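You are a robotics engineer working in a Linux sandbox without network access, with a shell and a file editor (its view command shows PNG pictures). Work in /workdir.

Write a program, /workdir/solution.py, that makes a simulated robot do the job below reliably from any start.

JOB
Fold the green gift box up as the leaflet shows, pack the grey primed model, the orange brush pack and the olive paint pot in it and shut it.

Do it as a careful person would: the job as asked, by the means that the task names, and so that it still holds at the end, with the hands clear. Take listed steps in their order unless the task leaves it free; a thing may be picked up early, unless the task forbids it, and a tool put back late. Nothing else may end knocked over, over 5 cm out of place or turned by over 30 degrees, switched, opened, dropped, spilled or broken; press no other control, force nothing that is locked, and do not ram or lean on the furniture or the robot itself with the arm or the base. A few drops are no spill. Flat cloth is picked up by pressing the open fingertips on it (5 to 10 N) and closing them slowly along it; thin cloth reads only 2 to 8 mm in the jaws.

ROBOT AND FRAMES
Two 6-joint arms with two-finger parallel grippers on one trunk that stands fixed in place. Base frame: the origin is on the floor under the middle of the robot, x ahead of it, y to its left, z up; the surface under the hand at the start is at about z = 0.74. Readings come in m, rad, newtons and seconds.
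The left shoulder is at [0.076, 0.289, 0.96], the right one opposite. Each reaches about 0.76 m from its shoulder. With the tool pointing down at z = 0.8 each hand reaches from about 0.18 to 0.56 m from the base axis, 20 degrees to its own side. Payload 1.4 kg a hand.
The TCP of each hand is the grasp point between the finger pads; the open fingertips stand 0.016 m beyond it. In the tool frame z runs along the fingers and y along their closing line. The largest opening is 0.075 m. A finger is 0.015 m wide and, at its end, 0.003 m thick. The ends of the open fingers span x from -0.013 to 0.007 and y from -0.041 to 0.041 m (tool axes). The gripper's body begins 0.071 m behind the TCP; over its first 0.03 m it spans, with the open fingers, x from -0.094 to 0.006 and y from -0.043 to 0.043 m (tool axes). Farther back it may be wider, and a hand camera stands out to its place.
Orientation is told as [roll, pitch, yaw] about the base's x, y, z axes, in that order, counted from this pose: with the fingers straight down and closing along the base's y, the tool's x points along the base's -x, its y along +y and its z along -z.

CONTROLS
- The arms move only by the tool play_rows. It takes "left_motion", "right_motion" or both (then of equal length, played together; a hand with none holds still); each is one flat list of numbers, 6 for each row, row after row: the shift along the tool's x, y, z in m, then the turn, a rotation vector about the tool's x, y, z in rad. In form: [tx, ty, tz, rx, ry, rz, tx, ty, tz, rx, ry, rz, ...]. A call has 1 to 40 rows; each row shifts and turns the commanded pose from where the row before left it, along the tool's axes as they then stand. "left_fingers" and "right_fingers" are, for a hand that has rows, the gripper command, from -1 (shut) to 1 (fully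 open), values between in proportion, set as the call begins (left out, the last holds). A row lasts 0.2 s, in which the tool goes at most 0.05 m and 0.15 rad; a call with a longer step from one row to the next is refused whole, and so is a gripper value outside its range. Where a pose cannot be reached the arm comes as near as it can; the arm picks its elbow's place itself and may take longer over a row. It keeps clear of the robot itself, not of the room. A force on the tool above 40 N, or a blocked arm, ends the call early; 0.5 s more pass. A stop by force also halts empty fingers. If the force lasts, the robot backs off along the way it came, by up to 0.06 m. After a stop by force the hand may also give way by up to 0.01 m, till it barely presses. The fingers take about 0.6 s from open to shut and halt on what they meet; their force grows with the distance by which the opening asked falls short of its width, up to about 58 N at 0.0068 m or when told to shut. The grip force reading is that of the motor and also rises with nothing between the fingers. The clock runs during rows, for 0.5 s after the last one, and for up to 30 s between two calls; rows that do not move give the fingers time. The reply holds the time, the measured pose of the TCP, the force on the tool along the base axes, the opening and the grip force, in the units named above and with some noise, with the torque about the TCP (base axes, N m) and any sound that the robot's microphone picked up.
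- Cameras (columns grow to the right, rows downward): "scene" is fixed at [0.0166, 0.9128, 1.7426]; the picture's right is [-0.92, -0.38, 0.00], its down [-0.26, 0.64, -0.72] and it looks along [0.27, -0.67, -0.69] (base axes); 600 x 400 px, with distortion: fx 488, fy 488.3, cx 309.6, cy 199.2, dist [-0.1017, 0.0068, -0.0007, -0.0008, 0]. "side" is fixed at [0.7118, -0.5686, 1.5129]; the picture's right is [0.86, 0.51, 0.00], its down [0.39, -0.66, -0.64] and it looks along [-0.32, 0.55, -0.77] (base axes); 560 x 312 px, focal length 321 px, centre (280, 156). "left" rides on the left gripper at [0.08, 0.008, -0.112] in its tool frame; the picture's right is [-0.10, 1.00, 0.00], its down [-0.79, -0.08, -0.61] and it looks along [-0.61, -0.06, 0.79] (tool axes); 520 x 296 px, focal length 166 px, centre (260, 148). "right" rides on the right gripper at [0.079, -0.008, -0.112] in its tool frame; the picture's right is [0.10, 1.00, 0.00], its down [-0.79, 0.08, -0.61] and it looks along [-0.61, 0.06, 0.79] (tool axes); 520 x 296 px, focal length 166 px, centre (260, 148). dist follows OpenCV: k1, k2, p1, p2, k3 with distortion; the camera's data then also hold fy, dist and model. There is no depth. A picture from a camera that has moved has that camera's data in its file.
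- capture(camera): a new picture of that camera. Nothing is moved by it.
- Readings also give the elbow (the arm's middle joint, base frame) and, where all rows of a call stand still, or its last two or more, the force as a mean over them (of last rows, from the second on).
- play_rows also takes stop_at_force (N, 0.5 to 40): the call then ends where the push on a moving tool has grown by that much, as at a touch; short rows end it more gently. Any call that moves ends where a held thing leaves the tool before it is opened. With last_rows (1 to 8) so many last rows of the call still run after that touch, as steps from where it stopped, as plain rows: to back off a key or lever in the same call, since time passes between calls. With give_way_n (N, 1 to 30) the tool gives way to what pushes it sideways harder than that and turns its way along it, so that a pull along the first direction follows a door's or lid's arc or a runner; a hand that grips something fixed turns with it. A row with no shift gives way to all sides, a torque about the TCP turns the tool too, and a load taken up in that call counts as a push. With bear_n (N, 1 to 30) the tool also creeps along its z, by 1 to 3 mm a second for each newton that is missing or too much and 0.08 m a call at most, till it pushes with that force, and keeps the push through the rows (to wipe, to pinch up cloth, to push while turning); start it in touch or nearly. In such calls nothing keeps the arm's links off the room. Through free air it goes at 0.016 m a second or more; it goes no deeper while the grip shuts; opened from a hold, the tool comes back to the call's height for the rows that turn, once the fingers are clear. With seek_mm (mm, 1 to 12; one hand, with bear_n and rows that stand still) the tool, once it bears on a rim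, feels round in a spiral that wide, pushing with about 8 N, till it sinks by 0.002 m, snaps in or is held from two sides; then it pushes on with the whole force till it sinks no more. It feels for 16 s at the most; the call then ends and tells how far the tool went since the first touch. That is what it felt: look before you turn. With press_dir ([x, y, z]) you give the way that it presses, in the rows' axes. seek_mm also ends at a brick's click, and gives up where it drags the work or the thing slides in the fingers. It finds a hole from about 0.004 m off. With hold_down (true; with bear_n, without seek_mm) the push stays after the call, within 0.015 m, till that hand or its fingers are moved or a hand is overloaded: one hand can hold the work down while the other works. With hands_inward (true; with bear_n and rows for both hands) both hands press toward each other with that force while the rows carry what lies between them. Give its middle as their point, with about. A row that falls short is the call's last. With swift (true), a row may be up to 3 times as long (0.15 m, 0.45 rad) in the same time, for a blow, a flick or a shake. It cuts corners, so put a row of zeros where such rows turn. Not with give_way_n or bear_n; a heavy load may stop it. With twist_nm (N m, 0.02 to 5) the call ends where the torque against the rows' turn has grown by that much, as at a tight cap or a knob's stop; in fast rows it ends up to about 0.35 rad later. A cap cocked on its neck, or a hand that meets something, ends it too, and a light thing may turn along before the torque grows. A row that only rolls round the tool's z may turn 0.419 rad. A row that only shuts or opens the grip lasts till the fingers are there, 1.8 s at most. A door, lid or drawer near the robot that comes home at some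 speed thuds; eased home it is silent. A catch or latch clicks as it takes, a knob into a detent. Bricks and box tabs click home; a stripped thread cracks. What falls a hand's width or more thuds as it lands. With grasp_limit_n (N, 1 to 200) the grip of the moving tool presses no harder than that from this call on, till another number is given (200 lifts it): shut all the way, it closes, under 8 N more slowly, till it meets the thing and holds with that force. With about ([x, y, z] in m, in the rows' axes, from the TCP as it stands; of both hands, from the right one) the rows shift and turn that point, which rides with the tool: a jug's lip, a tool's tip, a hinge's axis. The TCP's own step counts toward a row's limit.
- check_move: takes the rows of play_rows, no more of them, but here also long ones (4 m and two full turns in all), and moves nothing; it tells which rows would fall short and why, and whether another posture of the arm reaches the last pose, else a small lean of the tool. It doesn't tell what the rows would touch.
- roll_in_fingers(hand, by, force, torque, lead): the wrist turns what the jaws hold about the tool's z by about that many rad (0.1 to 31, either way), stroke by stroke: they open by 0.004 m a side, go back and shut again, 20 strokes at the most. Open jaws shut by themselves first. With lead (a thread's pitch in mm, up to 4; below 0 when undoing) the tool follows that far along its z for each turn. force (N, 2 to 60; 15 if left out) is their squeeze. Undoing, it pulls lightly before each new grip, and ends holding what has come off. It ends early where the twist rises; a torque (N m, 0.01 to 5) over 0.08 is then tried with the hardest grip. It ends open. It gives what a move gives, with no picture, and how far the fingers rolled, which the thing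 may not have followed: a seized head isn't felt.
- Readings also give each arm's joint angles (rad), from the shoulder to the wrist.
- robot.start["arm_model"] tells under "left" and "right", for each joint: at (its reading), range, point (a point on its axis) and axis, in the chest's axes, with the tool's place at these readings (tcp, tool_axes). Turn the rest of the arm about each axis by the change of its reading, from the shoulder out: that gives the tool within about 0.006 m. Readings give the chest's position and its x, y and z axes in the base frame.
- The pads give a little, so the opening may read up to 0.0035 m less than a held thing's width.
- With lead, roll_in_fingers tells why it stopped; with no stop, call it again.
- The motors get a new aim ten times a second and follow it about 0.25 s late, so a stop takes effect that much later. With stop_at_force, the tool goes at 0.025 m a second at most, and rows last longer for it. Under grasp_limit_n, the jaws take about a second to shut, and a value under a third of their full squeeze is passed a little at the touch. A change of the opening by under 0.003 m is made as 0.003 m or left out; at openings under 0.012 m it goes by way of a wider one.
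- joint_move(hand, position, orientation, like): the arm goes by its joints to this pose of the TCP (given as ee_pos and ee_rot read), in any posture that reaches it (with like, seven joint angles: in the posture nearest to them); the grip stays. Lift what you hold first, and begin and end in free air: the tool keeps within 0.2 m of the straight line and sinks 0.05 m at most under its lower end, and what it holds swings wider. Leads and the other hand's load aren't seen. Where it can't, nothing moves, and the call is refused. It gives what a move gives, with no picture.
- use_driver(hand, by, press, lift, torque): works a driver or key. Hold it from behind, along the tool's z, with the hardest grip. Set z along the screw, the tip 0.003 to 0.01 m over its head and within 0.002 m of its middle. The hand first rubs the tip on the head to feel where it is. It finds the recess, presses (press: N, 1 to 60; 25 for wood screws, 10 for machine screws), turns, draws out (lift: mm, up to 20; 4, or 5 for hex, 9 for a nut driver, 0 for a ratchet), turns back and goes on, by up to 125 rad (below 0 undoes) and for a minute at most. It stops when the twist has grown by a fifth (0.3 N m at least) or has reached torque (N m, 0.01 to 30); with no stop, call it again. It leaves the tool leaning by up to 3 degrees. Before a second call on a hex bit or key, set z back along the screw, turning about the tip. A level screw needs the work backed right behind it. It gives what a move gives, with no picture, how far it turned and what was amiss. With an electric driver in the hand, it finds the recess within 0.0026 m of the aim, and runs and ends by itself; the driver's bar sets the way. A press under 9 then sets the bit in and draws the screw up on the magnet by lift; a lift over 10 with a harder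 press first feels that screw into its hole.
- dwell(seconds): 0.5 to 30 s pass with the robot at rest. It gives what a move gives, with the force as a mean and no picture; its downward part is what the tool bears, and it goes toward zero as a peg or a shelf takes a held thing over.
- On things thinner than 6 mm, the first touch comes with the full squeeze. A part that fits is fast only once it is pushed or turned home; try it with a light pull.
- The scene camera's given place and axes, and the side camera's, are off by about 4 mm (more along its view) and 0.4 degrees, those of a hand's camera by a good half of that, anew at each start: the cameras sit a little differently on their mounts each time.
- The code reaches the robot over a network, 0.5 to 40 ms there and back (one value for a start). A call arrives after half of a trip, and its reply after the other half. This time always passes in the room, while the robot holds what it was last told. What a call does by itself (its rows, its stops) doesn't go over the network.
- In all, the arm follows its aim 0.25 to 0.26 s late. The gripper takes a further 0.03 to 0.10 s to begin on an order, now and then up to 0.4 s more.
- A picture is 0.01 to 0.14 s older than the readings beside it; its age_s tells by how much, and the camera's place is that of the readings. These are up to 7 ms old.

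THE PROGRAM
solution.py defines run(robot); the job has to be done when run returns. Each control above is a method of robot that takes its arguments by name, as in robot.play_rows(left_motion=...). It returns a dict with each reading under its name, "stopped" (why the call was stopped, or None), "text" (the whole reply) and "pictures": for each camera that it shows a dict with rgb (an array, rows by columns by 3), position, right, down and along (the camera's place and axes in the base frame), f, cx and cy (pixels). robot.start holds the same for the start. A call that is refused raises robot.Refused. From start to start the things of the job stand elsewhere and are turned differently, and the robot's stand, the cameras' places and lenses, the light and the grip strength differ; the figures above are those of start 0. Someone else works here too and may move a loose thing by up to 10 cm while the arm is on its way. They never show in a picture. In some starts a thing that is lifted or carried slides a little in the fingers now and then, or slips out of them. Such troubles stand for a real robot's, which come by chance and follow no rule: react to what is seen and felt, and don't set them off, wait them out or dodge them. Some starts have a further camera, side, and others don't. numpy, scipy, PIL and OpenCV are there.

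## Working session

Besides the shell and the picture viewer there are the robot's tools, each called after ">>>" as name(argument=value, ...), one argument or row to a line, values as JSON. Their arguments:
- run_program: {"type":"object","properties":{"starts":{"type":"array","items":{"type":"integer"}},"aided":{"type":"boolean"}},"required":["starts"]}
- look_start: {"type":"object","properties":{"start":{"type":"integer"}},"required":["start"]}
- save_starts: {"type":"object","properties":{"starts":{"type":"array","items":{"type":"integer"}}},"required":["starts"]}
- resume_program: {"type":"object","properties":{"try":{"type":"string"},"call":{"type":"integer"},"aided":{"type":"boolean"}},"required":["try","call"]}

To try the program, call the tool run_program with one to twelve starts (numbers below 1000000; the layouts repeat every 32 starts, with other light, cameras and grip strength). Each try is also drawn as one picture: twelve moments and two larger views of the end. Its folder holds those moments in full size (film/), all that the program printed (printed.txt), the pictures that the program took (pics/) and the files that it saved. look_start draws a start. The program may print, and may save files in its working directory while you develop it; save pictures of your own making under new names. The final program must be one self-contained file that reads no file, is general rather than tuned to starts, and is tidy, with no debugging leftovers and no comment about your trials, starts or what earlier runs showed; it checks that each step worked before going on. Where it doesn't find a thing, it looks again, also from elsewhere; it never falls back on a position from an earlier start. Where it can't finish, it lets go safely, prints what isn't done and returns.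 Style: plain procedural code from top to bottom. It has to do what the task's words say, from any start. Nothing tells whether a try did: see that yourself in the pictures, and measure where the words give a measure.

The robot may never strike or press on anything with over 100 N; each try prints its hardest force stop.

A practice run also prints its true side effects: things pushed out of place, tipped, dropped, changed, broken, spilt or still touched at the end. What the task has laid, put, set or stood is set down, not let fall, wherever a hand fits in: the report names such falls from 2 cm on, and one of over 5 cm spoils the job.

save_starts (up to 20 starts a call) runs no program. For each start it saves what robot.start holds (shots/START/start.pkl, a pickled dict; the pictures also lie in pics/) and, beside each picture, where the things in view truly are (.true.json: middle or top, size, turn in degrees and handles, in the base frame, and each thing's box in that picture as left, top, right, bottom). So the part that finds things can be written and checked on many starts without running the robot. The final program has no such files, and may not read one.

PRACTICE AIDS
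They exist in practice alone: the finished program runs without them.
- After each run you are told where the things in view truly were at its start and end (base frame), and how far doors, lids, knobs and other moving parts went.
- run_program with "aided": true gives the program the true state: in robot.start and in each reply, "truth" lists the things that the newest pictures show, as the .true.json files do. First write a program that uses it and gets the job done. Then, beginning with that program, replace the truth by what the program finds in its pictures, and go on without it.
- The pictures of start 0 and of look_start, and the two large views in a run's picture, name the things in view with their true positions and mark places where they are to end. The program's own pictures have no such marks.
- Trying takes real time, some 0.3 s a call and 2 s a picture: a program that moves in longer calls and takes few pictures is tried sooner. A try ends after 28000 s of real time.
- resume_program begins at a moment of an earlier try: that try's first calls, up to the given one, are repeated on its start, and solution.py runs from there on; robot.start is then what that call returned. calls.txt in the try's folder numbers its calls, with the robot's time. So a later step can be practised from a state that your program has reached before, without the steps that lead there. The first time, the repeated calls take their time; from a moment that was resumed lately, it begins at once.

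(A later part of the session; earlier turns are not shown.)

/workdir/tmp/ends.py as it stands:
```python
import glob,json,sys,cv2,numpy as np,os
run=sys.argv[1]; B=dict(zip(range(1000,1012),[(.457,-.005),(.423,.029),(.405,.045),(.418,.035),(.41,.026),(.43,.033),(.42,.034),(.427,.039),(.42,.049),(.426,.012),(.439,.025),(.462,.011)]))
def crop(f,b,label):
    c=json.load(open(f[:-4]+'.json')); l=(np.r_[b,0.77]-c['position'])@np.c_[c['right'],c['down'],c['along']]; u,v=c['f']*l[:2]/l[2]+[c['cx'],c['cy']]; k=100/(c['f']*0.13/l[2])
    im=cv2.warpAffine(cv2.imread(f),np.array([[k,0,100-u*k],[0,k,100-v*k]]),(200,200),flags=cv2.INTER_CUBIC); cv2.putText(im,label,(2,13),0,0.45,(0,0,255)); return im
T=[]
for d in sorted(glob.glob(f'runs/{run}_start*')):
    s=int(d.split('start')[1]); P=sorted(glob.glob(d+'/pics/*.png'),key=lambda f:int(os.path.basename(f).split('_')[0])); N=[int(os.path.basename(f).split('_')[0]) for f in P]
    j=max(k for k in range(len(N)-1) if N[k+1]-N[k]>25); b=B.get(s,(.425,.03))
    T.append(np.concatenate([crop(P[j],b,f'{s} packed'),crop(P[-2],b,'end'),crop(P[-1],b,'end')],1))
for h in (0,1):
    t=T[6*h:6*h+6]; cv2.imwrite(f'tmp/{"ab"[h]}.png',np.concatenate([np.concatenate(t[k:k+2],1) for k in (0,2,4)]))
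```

>>> run_program(
  starts=[1012,1013,1014,1015,1016,1017,1018,1019,1020,1021],
  aided=false,
)

```text
start 1012: the program ran to its end; ended at 1656 s after 799 calls; force stops 0; side effects: none; picture: runs/141_start1012/film.png
truly, at the start (base frame, m): green gift box middle [0.507, 0.241, 0.741], turned -23.0 degrees; grey primed model middle [0.726, -0.074, 0.757], turned 135.0 degrees; green gift box inside top [0.508, 0.243, 0.743], turned -23.0 degrees; orange brush pack middle [0.516, -0.089, 0.75], turned 49.0 degrees; olive paint pot middle [0.424, -0.01, 0.756], turned -42.0 degrees; green gift box left front ear middle [0.361, 0.191, 0.741], turned to -0.0 degrees (shut 90.0, open 0.0); green gift box left side middle [0.4, 0.286, 0.741], turned to 0.0 degrees (shut 90.0, open 0.0); green gift box front wall middle [0.469, 0.148, 0.741], turned to -0.0 degrees (shut 90.0, open 0.0); green gift box wall top middle [0.458, 0.122, 0.741], turned to -0.0 degrees (shut 90.0, open 0.0); green gift box inner wall middle [0.447, 0.097, 0.741], turned to -0.0 degrees (shut 90.0, open 0.0); green gift box left back ear middle [0.439, 0.379, 0.741], turned to 0.0 degrees (shut 90.0, open 0.0); green gift box back wall middle [0.546, 0.335, 0.741], turned to -0.0 degrees (shut 90.0, open 0.0); blue box lid middle [0.536, -0.495, 0.757], turned -90.0 degrees; green gift box right front ear middle [0.575, 0.102, 0.741], turned to -0.0 degrees (shut 90.0, open 0.0); green gift box right side middle [0.615, 0.197, 0.741], turned to 0.0 degrees (shut 90.0, open 0.0); green gift box left lid wing middle [0.487, 0.467, 0.741], turned to 0.0 degrees (shut 90.0, open 0.0)
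truly, at the end (base frame, m): green gift box middle [0.431, 0.025, 0.741], turned 19.0 degrees; grey primed model middle [0.42, 0.053, 0.76], turned 109.0 degrees; green gift box inside top [0.43, 0.026, 0.743], turned 19.0 degrees; orange brush pack middle [0.421, -0.01, 0.753], turned 19.0 degrees; olive paint pot middle [0.492, 0.018, 0.759], turned 77.0 degrees; blue box lid middle [0.536, -0.495, 0.757], turned -90.0 degrees; green gift box back wall middle [0.406, 0.098, 0.766], turned to 87.6 degrees (shut 90.0, open 0.0); green gift box left back ear middle [0.347, 0.074, 0.766], turned to 89.4 degrees (shut 90.0, open 0.0); green gift box left front ear middle [0.396, -0.065, 0.766], turned to 89.6 degrees (shut 90.0, open 0.0); green gift box right back ear middle [0.468, 0.115, 0.766], turned to 89.4 degrees (shut 90.0, open 0.0)
truly, parts that move: green gift box left front ear turns from 90 (shut) to 0 (open) degrees: -0 at the start, -35.3 to 129.6 on the way, 89.6 at the end; green gift box left side turns from 90 (shut) to 0 (open) degrees: 0 at the start, 0 to 150 on the way, 89.9 at the end; green gift box front wall turns from 90 (shut) to 0 (open) degrees: -0 at the start, -4.7 to 90.5 on the way, 89.4 at the end; green gift box wall top turns from 90 (shut) to 0 (open) degrees: -0 at the start, -1.1 to 95.8 on the way, 89.4 at the end; green gift box inner wall turns from 90 (shut) to 0 (open) degrees: -0 at the start, -2.9 to 111.5 on the way, 90 at the end; green gift box left back ear turns from 90 (shut) to 0 (open) degrees: 0 at the start, -35.9 to 148.4 on the way, 89.4 at the end; green gift box back wall turns from 90 (shut) to 0 (open) degrees: -0 at the start, -2.5 to 90.5 on the way, 87.6 at the end; green gift box right front ear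 turns from 90 (shut) to 0 (open) degrees: -0 at the start, -22.5 to 129.9 on the way, 89.6 at the end
The box is folded, packed and shut.

start 1013: the program ran to its end; ended at 1404 s after 658 calls; force stops 0; side effects: none; picture: runs/141_start1013/film.png
truly, at the start (base frame, m): green gift box middle [0.387, 0.108, 0.741], turned 37.0 degrees; grey primed model middle [0.607, -0.233, 0.757], turned 91.0 degrees; green gift box inside top [0.386, 0.11, 0.743], turned 37.0 degrees; orange brush pack middle [0.307, -0.242, 0.75], turned -102.0 degrees; olive paint pot middle [0.4, -0.198, 0.756], turned 37.0 degrees; green gift box left side middle [0.294, 0.038, 0.741], turned to 0.0 degrees (shut 90.0, open 0.0); green gift box left front ear middle [0.356, -0.043, 0.741], turned to -0.0 degrees (shut 90.0, open 0.0); green gift box left back ear middle [0.233, 0.118, 0.741], turned to 0.0 degrees (shut 90.0, open 0.0); green gift box back wall middle [0.325, 0.189, 0.741], turned to -0.0 degrees (shut 90.0, open 0.0); green gift box left lid wing middle [0.181, 0.204, 0.741], turned to 0.0 degrees (shut 90.0, open 0.0); green gift box inner wall middle [0.481, -0.016, 0.741], turned to -0.0 degrees (shut 90.0, open 0.0); green gift box front wall middle [0.448, 0.028, 0.741], turned to -0.0 degrees (shut 90.0, open 0.0); green gift box wall top middle [0.465, 0.005, 0.741], turned to -0.0 degrees (shut 90.0, open 0.0); green gift box lid middle [0.267, 0.265, 0.741], turned to -0.0 degrees (shut 90.0, open 0.0); green gift box right side middle [0.479, 0.179, 0.741], turned to 0.0 degrees (shut 90.0, open 0.0); green gift box right back ear middle [0.418, 0.259, 0.741], turned to 0.0 degrees (shut 90.0, open 0.0)
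truly, at the end (base frame, m): green gift box middle [0.416, 0.032, 0.741], turned 23.0 degrees; grey primed model middle [0.407, 0.061, 0.76], turned 113.0 degrees; green gift box inside top [0.415, 0.034, 0.743], turned 23.0 degrees; orange brush pack middle [0.407, -0.007, 0.753], turned -159.0 degrees; blue box lid middle [0.436, -0.595, 0.757], turned -90.0 degrees; green gift box back wall middle [0.386, 0.104, 0.766], turned to 87.6 degrees (shut 90.0, open 0.0); green gift box right back ear middle [0.447, 0.124, 0.766], turned to 89.4 degrees (shut 90.0, open 0.0); green gift box left back ear middle [0.329, 0.075, 0.765], turned to 89.5 degrees (shut 90.0, open 0.0)
truly, parts that move: green gift box left side turns from 90 (shut) to 0 (open) degrees: 0 at the start, 0 to 160.4 on the way, 91.3 at the end; green gift box left front ear turns from 90 (shut) to 0 (open) degrees: -0 at the start, -71.3 to 130.5 on the way, 89.6 at the end; green gift box left back ear turns from 90 (shut) to 0 (open) degrees: 0 at the start, -71.7 to 149.6 on the way, 89.5 at the end; green gift box back wall turns from 90 (shut) to 0 (open) degrees: -0 at the start, -2.7 to 90.5 on the way, 87.6 at the end; green gift box left lid wing turns from 90 (shut) to 0 (open) degrees: 0 at the start, 0 to 154.6 on the way, 91.8 at the end; green gift box inner wall turns from 90 (shut) to 0 (open) degrees: -0 at the start, -0.9 to 109.7 on the way, 88.5 at the end; green gift box front wall turns from 90 (shut) to 0 (open) degrees: -0 at the start, -4.4 to 90.5 on the way, 89.4 at the end; green gift box wall top turns from 90 (shut) to 0 (open) degrees: -0 at the start, -2.2 to 96.7 on the way, 91 at the end
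The box is folded, packed and shut.

start 1014: the program ran to its end; ended at 1568 s after 742 calls; force stops 0; side effects: none; picture: runs/141_start1014/film.png
truly, at the start (base frame, m): green gift box middle [0.38, 0.076, 0.741], turned 2.0 degrees; grey primed model middle [0.477, -0.145, 0.757], turned -62.0 degrees; green gift box inside top [0.38, 0.078, 0.743], turned 2.0 degrees; orange brush pack middle [0.321, -0.212, 0.75], turned 0.0 degrees; olive paint pot middle [0.309, -0.15, 0.756], turned -64.0 degrees; green gift box left side middle [0.264, 0.073, 0.741], turned to 0.0 degrees (shut 90.0, open 0.0); green gift box left back ear middle [0.261, 0.173, 0.741], turned to 0.0 degrees (shut 90.0, open 0.0); green gift box back wall middle [0.377, 0.177, 0.741], turned to -0.0 degrees (shut 90.0, open 0.0); green gift box inner wall middle [0.384, -0.081, 0.741], turned to -0.0 degrees (shut 90.0, open 0.0); green gift box wall top middle [0.383, -0.053, 0.741], turned to -0.0 degrees (shut 90.0, open 0.0); green gift box left front ear middle [0.267, -0.03, 0.741], turned to -0.0 degrees (shut 90.0, open 0.0); green gift box front wall middle [0.383, -0.025, 0.741], turned to -0.0 degrees (shut 90.0, open 0.0); green gift box left lid wing middle [0.268, 0.273, 0.741], turned to 0.0 degrees (shut 90.0, open 0.0); green gift box lid middle [0.374, 0.273, 0.741], turned to 0.0 degrees (shut 90.0, open 0.0); green gift box right side middle [0.496, 0.079, 0.741], turned to 0.0 degrees (shut 90.0, open 0.0); green gift box right back ear middle [0.493, 0.18, 0.741], turned to 0.0 degrees (shut 90.0, open 0.0)
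truly, at the end (base frame, m): green gift box middle [0.416, 0.053, 0.741], turned 20.0 degrees; grey primed model middle [0.41, 0.084, 0.76], turned -69.0 degrees; green gift box inside top [0.416, 0.055, 0.743], turned 20.0 degrees; orange brush pack middle [0.407, 0.015, 0.753], turned 19.0 degrees; olive paint pot middle [0.478, 0.046, 0.759], turned 14.0 degrees; blue box lid middle [0.436, -0.545, 0.757], turned -90.0 degrees; green gift box back wall middle [0.39, 0.126, 0.766], turned to 87.6 degrees (shut 90.0, open 0.0); green gift box left back ear middle [0.331, 0.101, 0.766], turned to 89.4 degrees (shut 90.0, open 0.0); green gift box right back ear middle [0.452, 0.144, 0.766], turned to 89.4 degrees (shut 90.0, open 0.0); green gift box lid middle [0.414, 0.06, 0.787], turned to 95.0 degrees (shut 90.0, open 0.0)
truly, parts that move: green gift box left side turns from 90 (shut) to 0 (open) degrees: 0 at the start, 0 to 151.7 on the way, 89.7 at the end; green gift box left back ear turns from 90 (shut) to 0 (open) degrees: 0 at the start, -42.1 to 147.6 on the way, 89.4 at the end; green gift box back wall turns from 90 (shut) to 0 (open) degrees: -0 at the start, -2.1 to 90.5 on the way, 87.6 at the end; green gift box inner wall turns from 90 (shut) to 0 (open) degrees: -0 at the start, -2.1 to 109.5 on the way, 87.5 at the end; green gift box wall top turns from 90 (shut) to 0 (open) degrees: -0 at the start, -1.3 to 92.1 on the way, 91.7 at the end; green gift box left front ear turns from 90 (shut) to 0 (open) degrees: -0 at the start, -41.7 to 129.8 on the way, 89.6 at the end; green gift box front wall turns from 90 (shut) to 0 (open) degrees: -0 at the start, -3.7 to 90.5 on the way, 89.4 at the end; green gift box left lid wing turns from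 90 (shut) to 0 (open) degrees: 0 at the start, 0 to 153.8 on the way, 91.6 at the end
The box is folded, packed and shut.

start 1015: the program ran to its end; ended at 1584 s after 754 calls; force stops 0; side effects: none; picture: runs/141_start1015/film.png
truly, at the start (base frame, m): green gift box middle [0.397, 0.153, 0.741], turned 14.0 degrees; grey primed model middle [0.583, -0.209, 0.757], turned -24.0 degrees; green gift box inside top [0.396, 0.155, 0.743], turned 14.0 degrees; orange brush pack middle [0.433, -0.266, 0.75], turned 172.0 degrees; olive paint pot middle [0.479, -0.165, 0.756], turned -175.0 degrees; green gift box left side middle [0.284, 0.125, 0.741], turned to 0.0 degrees (shut 90.0, open 0.0); green gift box back wall middle [0.372, 0.251, 0.741], turned to -0.0 degrees (shut 90.0, open 0.0); green gift box left back ear middle [0.26, 0.223, 0.741], turned to 0.0 degrees (shut 90.0, open 0.0); blue box lid middle [0.436, -0.595, 0.757], turned -90.0 degrees; green gift box front wall middle [0.421, 0.055, 0.741], turned to -0.0 degrees (shut 90.0, open 0.0); green gift box left front ear middle [0.309, 0.026, 0.741], turned to -0.0 degrees (shut 90.0, open 0.0); green gift box right side middle [0.509, 0.181, 0.741], turned to 0.0 degrees (shut 90.0, open 0.0); green gift box wall top middle [0.428, 0.028, 0.741], turned to -0.0 degrees (shut 90.0, open 0.0); green gift box right back ear middle [0.485, 0.279, 0.741], turned to 0.0 degrees (shut 90.0, open 0.0); green gift box inner wall middle [0.434, 0.001, 0.741], turned to -0.0 degrees (shut 90.0, open 0.0); green gift box lid middle [0.349, 0.344, 0.741], turned to 0.0 degrees (shut 90.0, open 0.0)
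truly, at the end (base frame, m): green gift box middle [0.427, 0.046, 0.741], turned 25.0 degrees; grey primed model middle [0.42, 0.078, 0.76], turned -65.0 degrees; green gift box inside top [0.426, 0.048, 0.743], turned 25.0 degrees; orange brush pack middle [0.422, 0.011, 0.753], turned -155.0 degrees; olive paint pot middle [0.492, 0.049, 0.759], turned -71.0 degrees; blue box lid middle [0.436, -0.595, 0.757], turned -90.0 degrees; green gift box back wall middle [0.394, 0.117, 0.766], turned to 87.6 degrees (shut 90.0, open 0.0); green gift box right back ear middle [0.454, 0.14, 0.766], turned to 89.4 degrees (shut 90.0, open 0.0); green gift box left back ear middle [0.338, 0.086, 0.766], turned to 89.4 degrees (shut 90.0, open 0.0); green gift box lid middle [0.424, 0.053, 0.788], turned to 94.5 degrees (shut 90.0, open 0.0)
truly, parts that move: green gift box left side turns from 90 (shut) to 0 (open) degrees: 0 at the start, 0 to 152.2 on the way, 90 at the end; green gift box back wall turns from 90 (shut) to 0 (open) degrees: -0 at the start, -1.7 to 90.5 on the way, 87.6 at the end; green gift box left back ear turns from 90 (shut) to 0 (open) degrees: 0 at the start, -43.4 to 148 on the way, 89.4 at the end; green gift box front wall turns from 90 (shut) to 0 (open) degrees: -0 at the start, -4.8 to 90.5 on the way, 89.4 at the end; green gift box left front ear turns from 90 (shut) to 0 (open) degrees: -0 at the start, -43 to 129.5 on the way, 89.6 at the end; green gift box right side turns from 90 (shut) to 0 (open) degrees: 0 at the start, -0.2 to 148.6 on the way, 89.9 at the end; green gift box wall top turns from 90 (shut) to 0 (open) degrees: -0 at the start, -2.2 to 96.8 on the way, 91.8 at the end; green gift box right back ear turns from 90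 (shut) to 0 (open) degrees: 0 at the start, -30.2 to 148.6 on the way, 89.4 at the end
The box is folded, packed and shut.

start 1016: the program ran to its end; ended at 1592 s after 770 calls; force stops 1, the hardest at 40 N; side effects: none; picture: runs/141_start1016/film.png
truly, at the start (base frame, m): green gift box middle [0.394, 0.052, 0.741], turned 35.0 degrees; grey primed model middle [0.63, -0.187, 0.757], turned -103.0 degrees; green gift box inside top [0.393, 0.053, 0.743], turned 35.0 degrees; orange brush pack middle [0.397, -0.269, 0.75], turned -101.0 degrees; olive paint pot middle [0.587, -0.339, 0.756], turned 168.0 degrees; green gift box left back ear middle [0.242, 0.067, 0.741], turned to 0.0 degrees (shut 90.0, open 0.0); green gift box left side middle [0.3, -0.015, 0.741], turned to 0.0 degrees (shut 90.0, open 0.0); green gift box back wall middle [0.336, 0.134, 0.741], turned to -0.0 degrees (shut 90.0, open 0.0); green gift box left lid wing middle [0.192, 0.154, 0.741], turned to 0.0 degrees (shut 90.0, open 0.0); green gift box left front ear middle [0.359, -0.099, 0.741], turned to -0.0 degrees (shut 90.0, open 0.0); green gift box lid middle [0.28, 0.213, 0.741], turned to -0.0 degrees (shut 90.0, open 0.0); green gift box front wall middle [0.453, -0.031, 0.741], turned to -0.0 degrees (shut 90.0, open 0.0); green gift box inner wall middle [0.485, -0.076, 0.741], turned to -0.0 degrees (shut 90.0, open 0.0); green gift box right back ear middle [0.43, 0.201, 0.741], turned to 0.0 degrees (shut 90.0, open 0.0); green gift box wall top middle [0.469, -0.053, 0.741], turned to -0.0 degrees (shut 90.0, open 0.0); green gift box right side middle [0.489, 0.119, 0.741], turned to 0.0 degrees (shut 90.0, open 0.0)
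truly, at the end (base frame, m): green gift box middle [0.429, 0.04, 0.741], turned 20.0 degrees; grey primed model middle [0.424, 0.065, 0.76], turned -68.0 degrees; green gift box inside top [0.429, 0.042, 0.743], turned 20.0 degrees; orange brush pack middle [0.421, 0.002, 0.753], turned -160.0 degrees; olive paint pot middle [0.492, 0.034, 0.759], turned -152.0 degrees; blue box lid middle [0.436, -0.645, 0.757], turned -90.0 degrees; green gift box back wall middle [0.403, 0.113, 0.766], turned to 87.6 degrees (shut 90.0, open 0.0); green gift box left back ear middle [0.344, 0.087, 0.766], turned to 89.4 degrees (shut 90.0, open 0.0); green gift box right back ear middle [0.465, 0.131, 0.766], turned to 89.4 degrees (shut 90.0, open 0.0)
truly, parts that move: green gift box left back ear turns from 90 (shut) to 0 (open) degrees: 0 at the start, -39.9 to 148.9 on the way, 89.4 at the end; green gift box left side turns from 90 (shut) to 0 (open) degrees: 0 at the start, 0 to 151.1 on the way, 89.9 at the end; green gift box back wall turns from 90 (shut) to 0 (open) degrees: -0 at the start, -2.3 to 90.5 on the way, 87.6 at the end; green gift box left lid wing turns from 90 (shut) to 0 (open) degrees: 0 at the start, 0 to 154.3 on the way, 91.9 at the end; green gift box left front ear turns from 90 (shut) to 0 (open) degrees: -0 at the start, -39.5 to 130.8 on the way, 89.6 at the end; green gift box lid turns from 90 (shut) to 0 (open) degrees: -0 at the start, -1.1 to 94.9 on the way, 94.8 at the end; green gift box front wall turns from 90 (shut) to 0 (open) degrees: -0 at the start, -5.4 to 90.5 on the way, 89.4 at the end; green gift box inner wall turns from 90 (shut) to 0 (open) degrees: -0 at the start, -1 to 109.6 on the way, 88.4 at the end
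The box is folded, packed and shut.

start 1017: the program ran to its end; ended at 1673 s after 814 calls; force stops 0; side effects: none; picture: runs/141_start1017/film.png
truly, at the start (base frame, m): green gift box middle [0.496, 0.252, 0.741], turned -20.0 degrees; grey primed model middle [0.587, -0.053, 0.757], turned 16.0 degrees; green gift box inside top [0.497, 0.254, 0.743], turned -20.0 degrees; orange brush pack middle [0.439, -0.076, 0.75], turned 25.0 degrees; olive paint pot middle [0.608, -0.164, 0.756], turned 99.0 degrees; green gift box left front ear middle [0.353, 0.195, 0.741], turned to -0.0 degrees (shut 90.0, open 0.0); green gift box left side middle [0.387, 0.292, 0.741], turned to 0.0 degrees (shut 90.0, open 0.0); green gift box inner wall middle [0.444, 0.105, 0.741], turned to -0.0 degrees (shut 90.0, open 0.0); green gift box wall top middle [0.453, 0.131, 0.741], turned to -0.0 degrees (shut 90.0, open 0.0); green gift box front wall middle [0.462, 0.157, 0.741], turned to -0.0 degrees (shut 90.0, open 0.0); blue box lid middle [0.536, -0.495, 0.757], turned -90.0 degrees; green gift box left back ear middle [0.421, 0.386, 0.741], turned to 0.0 degrees (shut 90.0, open 0.0); green gift box right front ear middle [0.571, 0.117, 0.741], turned to -0.0 degrees (shut 90.0, open 0.0); green gift box back wall middle [0.531, 0.348, 0.741], turned to -0.0 degrees (shut 90.0, open 0.0); green gift box right side middle [0.606, 0.213, 0.741], turned to 0.0 degrees (shut 90.0, open 0.0); green gift box left lid wing middle [0.464, 0.477, 0.741], turned to 0.0 degrees (shut 90.0, open 0.0)
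truly, at the end (base frame, m): green gift box middle [0.441, 0.022, 0.741], turned 17.0 degrees; grey primed model middle [0.429, 0.051, 0.76], turned 108.0 degrees; green gift box inside top [0.44, 0.024, 0.743], turned 17.0 degrees; orange brush pack middle [0.434, -0.011, 0.753], turned 17.0 degrees; olive paint pot middle [0.502, 0.015, 0.759], turned 177.0 degrees; blue box lid middle [0.536, -0.495, 0.757], turned -90.0 degrees; green gift box back wall middle [0.418, 0.096, 0.766], turned to 87.6 degrees (shut 90.0, open 0.0); green gift box left back ear middle [0.359, 0.074, 0.765], turned to 89.5 degrees (shut 90.0, open 0.0); green gift box right back ear middle [0.481, 0.111, 0.766], turned to 89.4 degrees (shut 90.0, open 0.0); green gift box left front ear middle [0.403, -0.066, 0.765], turned to 89.6 degrees (shut 90.0, open 0.0)
truly, parts that move: green gift box left front ear turns from 90 (shut) to 0 (open) degrees: -0 at the start, -53 to 130.2 on the way, 89.6 at the end; green gift box left side turns from 90 (shut) to 0 (open) degrees: 0 at the start, 0 to 155 on the way, 91.3 at the end; green gift box inner wall turns from 90 (shut) to 0 (open) degrees: -0 at the start, -2.2 to 109.2 on the way, 86.9 at the end; green gift box wall top turns from 90 (shut) to 0 (open) degrees: -0 at the start, -1.3 to 96.1 on the way, 92.3 at the end; green gift box front wall turns from 90 (shut) to 0 (open) degrees: -0 at the start, -4.9 to 90.5 on the way, 89.4 at the end; green gift box left back ear turns from 90 (shut) to 0 (open) degrees: 0 at the start, -53.4 to 148.6 on the way, 89.5 at the end; green gift box right front ear turns from 90 (shut) to 0 (open) degrees: -0 at the start, -27.8 to 128.7 on the way, 89.6 at the end; green gift box back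 wall turns from 90 (shut) to 0 (open) degrees: -0 at the start, -2.4 to 90.5 on the way, 87.6 at the end
The box is folded, packed and shut.

start 1018: the program ran to its end; ended at 1754 s after 832 calls; force stops 0; side effects: none; picture: runs/141_start1018/film.png
truly, at the start (base frame, m): green gift box middle [0.43, 0.246, 0.741], turned 150.0 degrees; grey primed model middle [0.523, -0.116, 0.757], turned 60.0 degrees; green gift box inside top [0.429, 0.244, 0.743], turned 150.0 degrees; orange brush pack middle [0.353, -0.215, 0.75], turned -54.0 degrees; olive paint pot middle [0.37, -0.118, 0.756], turned 54.0 degrees; green gift box right back ear middle [0.279, 0.218, 0.741], turned to 0.0 degrees (shut 90.0, open 0.0); green gift box right lid wing middle [0.237, 0.126, 0.741], turned to 0.0 degrees (shut 90.0, open 0.0); green gift box back wall middle [0.378, 0.158, 0.741], turned to -0.0 degrees (shut 90.0, open 0.0); green gift box lid flap middle [0.283, -0.003, 0.741], turned to 0.0 degrees (shut 90.0, open 0.0); green gift box lid middle [0.33, 0.076, 0.741], turned to 0.0 degrees (shut 90.0, open 0.0); green gift box right side middle [0.33, 0.304, 0.741], turned to 0.0 degrees (shut 90.0, open 0.0); green gift box left lid wing middle [0.419, 0.019, 0.741], turned to 0.0 degrees (shut 90.0, open 0.0); green gift box left back ear middle [0.479, 0.1, 0.741], turned to 0.0 degrees (shut 90.0, open 0.0); green gift box left side middle [0.53, 0.187, 0.741], turned to 0.0 degrees (shut 90.0, open 0.0); green gift box right front ear middle [0.382, 0.393, 0.741], turned to -0.0 degrees (shut 90.0, open 0.0); green gift box front wall middle [0.481, 0.333, 0.741], turned to -0.0 degrees (shut 90.0, open 0.0)
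truly, at the end (base frame, m): green gift box middle [0.423, 0.047, 0.741], turned 25.0 degrees; grey primed model middle [0.414, 0.077, 0.76], turned 116.0 degrees; green gift box inside top [0.423, 0.048, 0.743], turned 25.0 degrees; orange brush pack middle [0.418, 0.009, 0.753], turned -155.0 degrees; olive paint pot middle [0.487, 0.048, 0.759], turned 119.0 degrees; blue box lid middle [0.436, -0.495, 0.757], turned -90.0 degrees; green gift box back wall middle [0.39, 0.117, 0.766], turned to 87.6 degrees (shut 90.0, open 0.0); green gift box right back ear middle [0.45, 0.14, 0.766], turned to 89.4 degrees (shut 90.0, open 0.0); green gift box left back ear middle [0.334, 0.086, 0.766], turned to 89.5 degrees (shut 90.0, open 0.0)
truly, parts that move: green gift box right back ear turns from 90 (shut) to 0 (open) degrees: 0 at the start, -29.8 to 146.8 on the way, 89.4 at the end; green gift box right lid wing turns from 90 (shut) to 0 (open) degrees: 0 at the start, 0 to 154.8 on the way, 91.8 at the end; green gift box back wall turns from 90 (shut) to 0 (open) degrees: -0 at the start, -2.1 to 90.5 on the way, 87.6 at the end; green gift box lid flap turns from 90 (shut) to 0 (open) degrees: 0 at the start, -1.5 to 118.5 on the way, 84 at the end; green gift box lid turns from 90 (shut) to 0 (open) degrees: 0 at the start, -3.1 to 95 on the way, 95 at the end; green gift box right side turns from 90 (shut) to 0 (open) degrees: 0 at the start, 0 to 148.6 on the way, 89.7 at the end; green gift box left lid wing turns from 90 (shut) to 0 (open) degrees: 0 at the start, 0 to 153.9 on the way, 91.7 at the end; green gift box left back ear turns from 90 (shut) to 0 (open) degrees: 0 at the start, -51.3 to 148.8 on the way, 89.5 at the end
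The box is folded, packed and shut.

start 1019: the program ran to its end; ended at 1534 s after 749 calls; force stops 0; side effects: none; picture: runs/141_start1019/film.png
truly, at the start (base frame, m): green gift box middle [0.485, 0.121, 0.741], turned -3.0 degrees; grey primed model middle [0.608, -0.052, 0.757], turned 138.0 degrees; green gift box inside top [0.485, 0.123, 0.743], turned -3.0 degrees; orange brush pack middle [0.447, -0.169, 0.75], turned -17.0 degrees; olive paint pot middle [0.492, -0.099, 0.756], turned -84.0 degrees; green gift box left back ear middle [0.374, 0.228, 0.741], turned to 0.0 degrees (shut 90.0, open 0.0); green gift box left side middle [0.369, 0.127, 0.741], turned to 0.0 degrees (shut 90.0, open 0.0); green gift box back wall middle [0.49, 0.222, 0.741], turned to 0.0 degrees (shut 90.0, open 0.0); green gift box left lid wing middle [0.39, 0.327, 0.741], turned to 0.0 degrees (shut 90.0, open 0.0); green gift box left front ear middle [0.364, 0.025, 0.741], turned to -0.0 degrees (shut 90.0, open 0.0); green gift box inner wall middle [0.477, -0.035, 0.741], turned to 0.0 degrees (shut 90.0, open 0.0); green gift box lid middle [0.495, 0.318, 0.741], turned to 0.0 degrees (shut 90.0, open 0.0); green gift box wall top middle [0.478, -0.008, 0.741], turned to 0.0 degrees (shut 90.0, open 0.0); green gift box front wall middle [0.48, 0.02, 0.741], turned to -0.0 degrees (shut 90.0, open 0.0); green gift box right back ear middle [0.606, 0.216, 0.741], turned to 0.0 degrees (shut 90.0, open 0.0); green gift box right side middle [0.601, 0.115, 0.741], turned to -0.0 degrees (shut 90.0, open 0.0)
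truly, at the end (base frame, m): green gift box middle [0.421, 0.033, 0.741], turned 16.0 degrees; grey primed model middle [0.419, 0.064, 0.76], turned 105.0 degrees; green gift box inside top [0.42, 0.035, 0.743], turned 16.0 degrees; olive paint pot middle [0.484, 0.022, 0.759], turned -26.0 degrees; blue box lid middle [0.486, -0.495, 0.757], turned -90.0 degrees; green gift box back wall middle [0.399, 0.108, 0.766], turned to 87.6 degrees (shut 90.0, open 0.0); green gift box left back ear middle [0.339, 0.086, 0.766], turned to 89.4 degrees (shut 90.0, open 0.0); green gift box right back ear middle [0.462, 0.121, 0.766], turned to 89.4 degrees (shut 90.0, open 0.0); green gift box left front ear middle [0.381, -0.055, 0.766], turned to 89.6 degrees (shut 90.0, open 0.0)
truly, parts that move: green gift box left back ear turns from 90 (shut) to 0 (open) degrees: 0 at the start, -35.3 to 147.8 on the way, 89.4 at the end; green gift box left side turns from 90 (shut) to 0 (open) degrees: 0 at the start, 0 to 149.8 on the way, 89.7 at the end; green gift box back wall turns from 90 (shut) to 0 (open) degrees: 0 at the start, -1.9 to 90.5 on the way, 87.6 at the end; green gift box left lid wing turns from 90 (shut) to 0 (open) degrees: 0 at the start, 0 to 154.2 on the way, 91.7 at the end; green gift box left front ear turns from 90 (shut) to 0 (open) degrees: -0 at the start, -34.8 to 130 on the way, 89.6 at the end; green gift box inner wall turns from 90 (shut) to 0 (open) degrees: 0 at the start, -1.9 to 109.8 on the way, 89.7 at the end; green gift box lid turns from 90 (shut) to 0 (open) degrees: 0 at the start, -1.1 to 94.9 on the way, 94.7 at the end; green gift box wall top turns from 90 (shut) to 0 (open) degrees: 0 at the start, -3 to 90.8 on the way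, 89.4 at the end
The box is folded, packed and shut.

start 1020: the program ran to its end; ended at 1498 s after 707 calls; force stops 0; side effects: none; picture: runs/141_start1020/film.png
truly, at the start (base frame, m): green gift box middle [0.382, 0.218, 0.741], turned -14.0 degrees; grey primed model middle [0.377, -0.047, 0.757], turned -141.0 degrees; green gift box inside top [0.382, 0.22, 0.743], turned -14.0 degrees; orange brush pack middle [0.545, -0.17, 0.75], turned 15.0 degrees; olive paint pot middle [0.336, -0.154, 0.756], turned -98.0 degrees; green gift box left side middle [0.269, 0.246, 0.741], turned to 0.0 degrees (shut 90.0, open 0.0); green gift box front wall middle [0.358, 0.12, 0.741], turned to -0.0 degrees (shut 90.0, open 0.0); green gift box left front ear middle [0.245, 0.146, 0.741], turned to -0.0 degrees (shut 90.0, open 0.0); green gift box wall top middle [0.351, 0.093, 0.741], turned to -0.0 degrees (shut 90.0, open 0.0); green gift box back wall middle [0.406, 0.317, 0.741], turned to -0.0 degrees (shut 90.0, open 0.0); green gift box left back ear middle [0.293, 0.344, 0.741], turned to 0.0 degrees (shut 90.0, open 0.0); green gift box inner wall middle [0.344, 0.066, 0.741], turned to -0.0 degrees (shut 90.0, open 0.0); green gift box right side middle [0.495, 0.19, 0.741], turned to 0.0 degrees (shut 90.0, open 0.0); green gift box right front ear middle [0.47, 0.091, 0.741], turned to -0.0 degrees (shut 90.0, open 0.0); green gift box right back ear middle [0.519, 0.288, 0.741], turned to 0.0 degrees (shut 90.0, open 0.0); green gift box lid middle [0.429, 0.41, 0.741], turned to 0.0 degrees (shut 90.0, open 0.0)
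truly, at the end (base frame, m): green gift box middle [0.422, 0.041, 0.741], turned 24.0 degrees; grey primed model middle [0.409, 0.072, 0.76], turned -65.0 degrees; green gift box inside top [0.421, 0.043, 0.743], turned 24.0 degrees; orange brush pack middle [0.413, 0.005, 0.753], turned 24.0 degrees; olive paint pot middle [0.486, 0.041, 0.759], turned -32.0 degrees; blue box lid middle [0.436, -0.495, 0.757], turned -90.0 degrees; green gift box back wall middle [0.39, 0.112, 0.766], turned to 87.6 degrees (shut 90.0, open 0.0); green gift box right back ear middle [0.45, 0.135, 0.766], turned to 89.4 degrees (shut 90.0, open 0.0); green gift box left back ear middle [0.333, 0.082, 0.766], turned to 89.4 degrees (shut 90.0, open 0.0); green gift box lid middle [0.419, 0.048, 0.787], turned to 95.0 degrees (shut 90.0, open 0.0)
truly, parts that move: green gift box left side turns from 90 (shut) to 0 (open) degrees: 0 at the start, 0 to 151.8 on the way, 89.7 at the end; green gift box front wall turns from 90 (shut) to 0 (open) degrees: -0 at the start, -5.5 to 90.5 on the way, 89.5 at the end; green gift box left front ear turns from 90 (shut) to 0 (open) degrees: -0 at the start, -42.5 to 129.2 on the way, 89.6 at the end; green gift box wall top turns from 90 (shut) to 0 (open) degrees: -0 at the start, -0.5 to 91.9 on the way, 91.8 at the end; green gift box back wall turns from 90 (shut) to 0 (open) degrees: -0 at the start, -1.7 to 90.5 on the way, 87.6 at the end; green gift box left back ear turns from 90 (shut) to 0 (open) degrees: 0 at the start, -42.9 to 149 on the way, 89.4 at the end; green gift box inner wall turns from 90 (shut) to 0 (open) degrees: -0 at the start, -3.5 to 111.6 on the way, 88.4 at the end; green gift box right side turns from 90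 (shut) to 0 (open) degrees: 0 at the start, 0 to 148.1 on the way, 89.7 at the end
The box is folded, packed and shut.

start 1021: the program ran to its end; ended at 1521 s after 711 calls; force stops 1, the hardest at 40 N; side effects: none; picture: runs/141_start1021/film.png
truly, at the start (base frame, m): green gift box middle [0.458, 0.079, 0.741], turned 1.0 degrees; grey primed model middle [0.489, -0.271, 0.757], turned -101.0 degrees; green gift box inside top [0.458, 0.081, 0.743], turned 1.0 degrees; orange brush pack middle [0.387, -0.167, 0.75], turned 24.0 degrees; olive paint pot middle [0.551, -0.167, 0.756], turned -37.0 degrees; green gift box left side middle [0.342, 0.076, 0.741], turned to 0.0 degrees (shut 90.0, open 0.0); green gift box left back ear middle [0.34, 0.177, 0.741], turned to 0.0 degrees (shut 90.0, open 0.0); green gift box left front ear middle [0.345, -0.026, 0.741], turned to -0.0 degrees (shut 90.0, open 0.0); green gift box inner wall middle [0.462, -0.077, 0.741], turned to 0.0 degrees (shut 90.0, open 0.0); green gift box wall top middle [0.461, -0.05, 0.741], turned to -0.0 degrees (shut 90.0, open 0.0); green gift box front wall middle [0.461, -0.022, 0.741], turned to -0.0 degrees (shut 90.0, open 0.0); green gift box left lid wing middle [0.348, 0.277, 0.741], turned to 0.0 degrees (shut 90.0, open 0.0); green gift box back wall middle [0.456, 0.18, 0.741], turned to -0.0 degrees (shut 90.0, open 0.0); green gift box lid middle [0.454, 0.276, 0.741], turned to 0.0 degrees (shut 90.0, open 0.0); green gift box right side middle [0.575, 0.082, 0.741], turned to 0.0 degrees (shut 90.0, open 0.0); green gift box right front ear middle [0.577, -0.021, 0.741], turned to -0.0 degrees (shut 90.0, open 0.0)
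truly, at the end (base frame, m): green gift box middle [0.42, 0.032, 0.741], turned 25.0 degrees; grey primed model middle [0.416, 0.064, 0.76], turned -64.0 degrees; green gift box inside top [0.419, 0.034, 0.743], turned 25.0 degrees; orange brush pack middle [0.42, -0.001, 0.753], turned 25.0 degrees; olive paint pot middle [0.489, 0.036, 0.759], turned -11.0 degrees; blue box lid middle [0.486, -0.645, 0.757], turned -90.0 degrees; green gift box back wall middle [0.387, 0.102, 0.766], turned to 87.6 degrees (shut 90.0, open 0.0); green gift box right back ear middle [0.447, 0.126, 0.766], turned to 89.4 degrees (shut 90.0, open 0.0); green gift box left back ear middle [0.331, 0.072, 0.766], turned to 89.5 degrees (shut 90.0, open 0.0); green gift box left front ear middle [0.395, -0.061, 0.766], turned to 89.6 degrees (shut 90.0, open 0.0)
truly, parts that move: green gift box left side turns from 90 (shut) to 0 (open) degrees: 0 at the start, 0 to 154.4 on the way, 90.8 at the end; green gift box left back ear turns from 90 (shut) to 0 (open) degrees: 0 at the start, -51.6 to 148 on the way, 89.5 at the end; green gift box left front ear turns from 90 (shut) to 0 (open) degrees: -0 at the start, -51.2 to 130 on the way, 89.6 at the end; green gift box inner wall turns from 90 (shut) to 0 (open) degrees: 0 at the start, 0 to 110.3 on the way, 89.4 at the end; green gift box wall top turns from 90 (shut) to 0 (open) degrees: -0 at the start, -3.5 to 90.3 on the way, 89.7 at the end; green gift box front wall turns from 90 (shut) to 0 (open) degrees: -0 at the start, -5.7 to 90.5 on the way, 89.4 at the end; green gift box left lid wing turns from 90 (shut) to 0 (open) degrees: 0 at the start, 0 to 155 on the way, 92.3 at the end; green gift box back wall turns from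 90 (shut) to 0 (open) degrees: -0 at the start, -1.7 to 90.5 on the way, 87.6 at the end
The box is folded, packed and shut.
```

```bash
cd /workdir; sed -i 's/for h in (0,1):/T+=[0*T[0]]*(12-len(T))\nfor h in (0,1):/' tmp/ends.py; python3 tmp/ends.py 141; python3 - <<'E'
import cv2,numpy as np,glob
a,b=cv2.imread('tmp/a.png'),cv2.imread('tmp/b.png'); cv2.imwrite('tmp/a.png',cv2.resize(np.concatenate([a,b[:400]]),None,fx=0.85,fy=0.85,interpolation=cv2.INTER_AREA))
T=[]
for f in sorted(glob.glob('runs/140_start1003/film/*'))[:8]:
    im=cv2.resize(cv2.imread(f),(300,188),interpolation=cv2.INTER_AREA); cv2.putText(im,f.split('_')[-1][:-4],(2,14),0,0.5,(0,0,255)); T.append(im)
cv2.imwrite('tmp/b.png',np.concatenate([np.concatenate(T[:4],1),np.concatenate(T[4:],1)]))
E
for s in 1016 1021; do echo $s: $(grep -v "play_rows$\|capture$" runs/141_start$s/calls.txt | awk '{printf "%d%s ", $2, substr($4,1,1)}'); done
```

```text
1016: 0j 1j 243j 243j 356d 414d 486d 563d 620d 677d 765d 841d 943d 1057d 1190d 1562d
1021: 0j 1j 384d 441d 513d 568d 626d 683d 749d 818d 820j 821j 873d 972d 1081d 1216d 1492d
```

View /workdir/tmp/a.png

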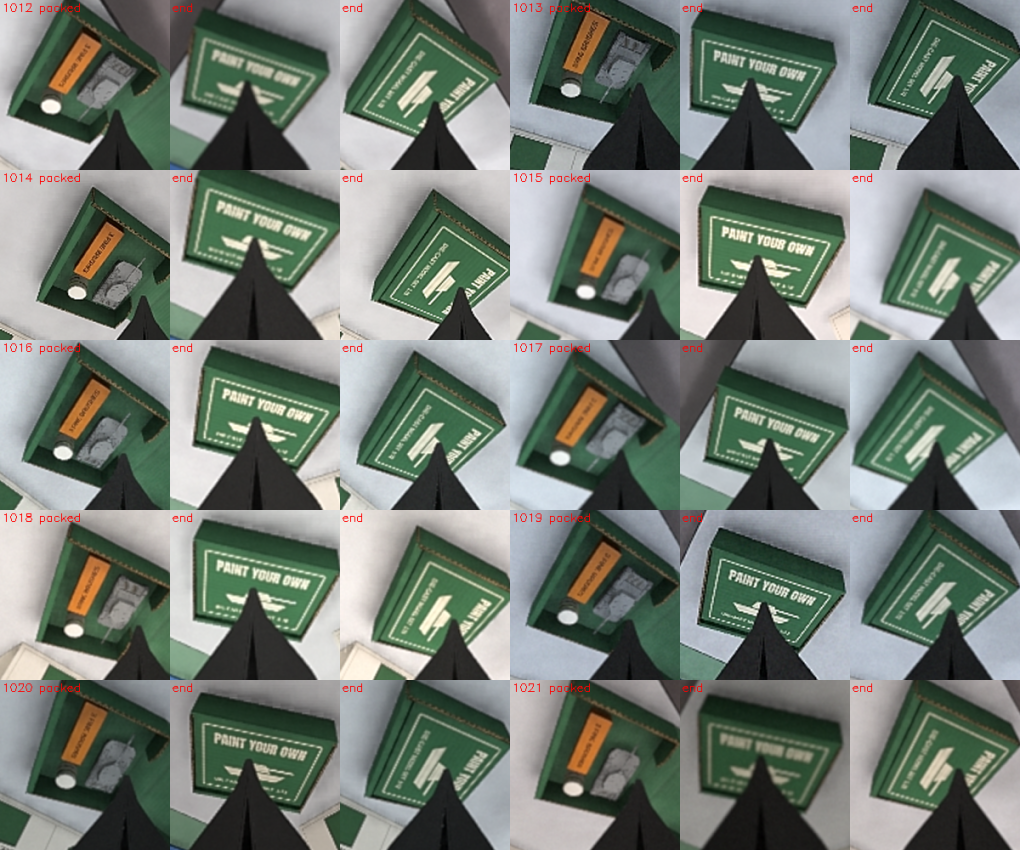

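View /workdir/tmp/b.png

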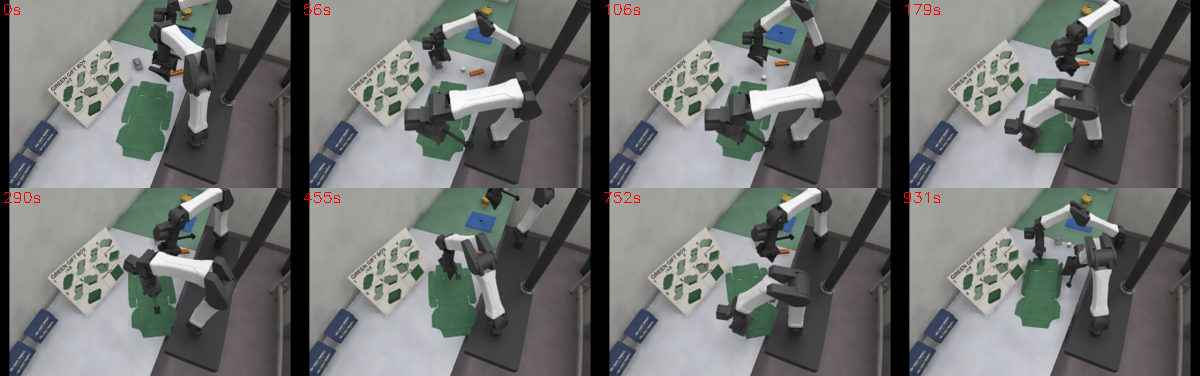

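```bash
cd /workdir; wc -l solution.py; md5sum solution.py; python3 -m py_compile solution.py && echo compiles; grep -nE "open\(|pickle|imwrite|\.save\(|truth|np\.load|json" solution.py | head; ls -t | head -20; cat tmp/ends.py
```

```text
2147 solution.py
fb82696f0644ae8adf1285b60f28f9e8  solution.py
compiles
__pycache__
tmp
runs
solution.py
mk.sh
dev
src
shots
pics
start0
import glob,json,sys,cv2,numpy as np,os
run=sys.argv[1]; B=dict(zip(range(1000,1012),[(.457,-.005),(.423,.029),(.405,.045),(.418,.035),(.41,.026),(.43,.033),(.42,.034),(.427,.039),(.42,.049),(.426,.012),(.439,.025),(.462,.011)]))
def crop(f,b,label):
    c=json.load(open(f[:-4]+'.json')); l=(np.r_[b,0.77]-c['position'])@np.c_[c['right'],c['down'],c['along']]; u,v=c['f']*l[:2]/l[2]+[c['cx'],c['cy']]; k=100/(c['f']*0.13/l[2])
    im=cv2.warpAffine(cv2.imread(f),np.array([[k,0,100-u*k],[0,k,100-v*k]]),(200,200),flags=cv2.INTER_CUBIC); cv2.putText(im,label,(2,13),0,0.45,(0,0,255)); return im
T=[]
for d in sorted(glob.glob(f'runs/{run}_start*')):
    s=int(d.split('start')[1]); P=sorted(glob.glob(d+'/pics/*.png'),key=lambda f:int(os.path.basename(f).split('_')[0])); N=[int(os.path.basename(f).split('_')[0]) for f in P]
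    j=max(k for k in range(len(N)-1) if N[k+1]-N[k]>25); b=B.get(s,(.425,.03))
    T.append(np.concatenate([crop(P[j],b,f'{s} packed'),crop(P[-2],b,'end'),crop(P[-1],b,'end')],1))
T+=[0*T[0]]*(12-len(T))
for h in (0,1):
    t=T[6*h:6*h+6]; cv2.imwrite(f'tmp/{"ab"[h]}.png',np.concatenate([np.concatenate(t[k:k+2],1) for k in (0,2,4)]))
```

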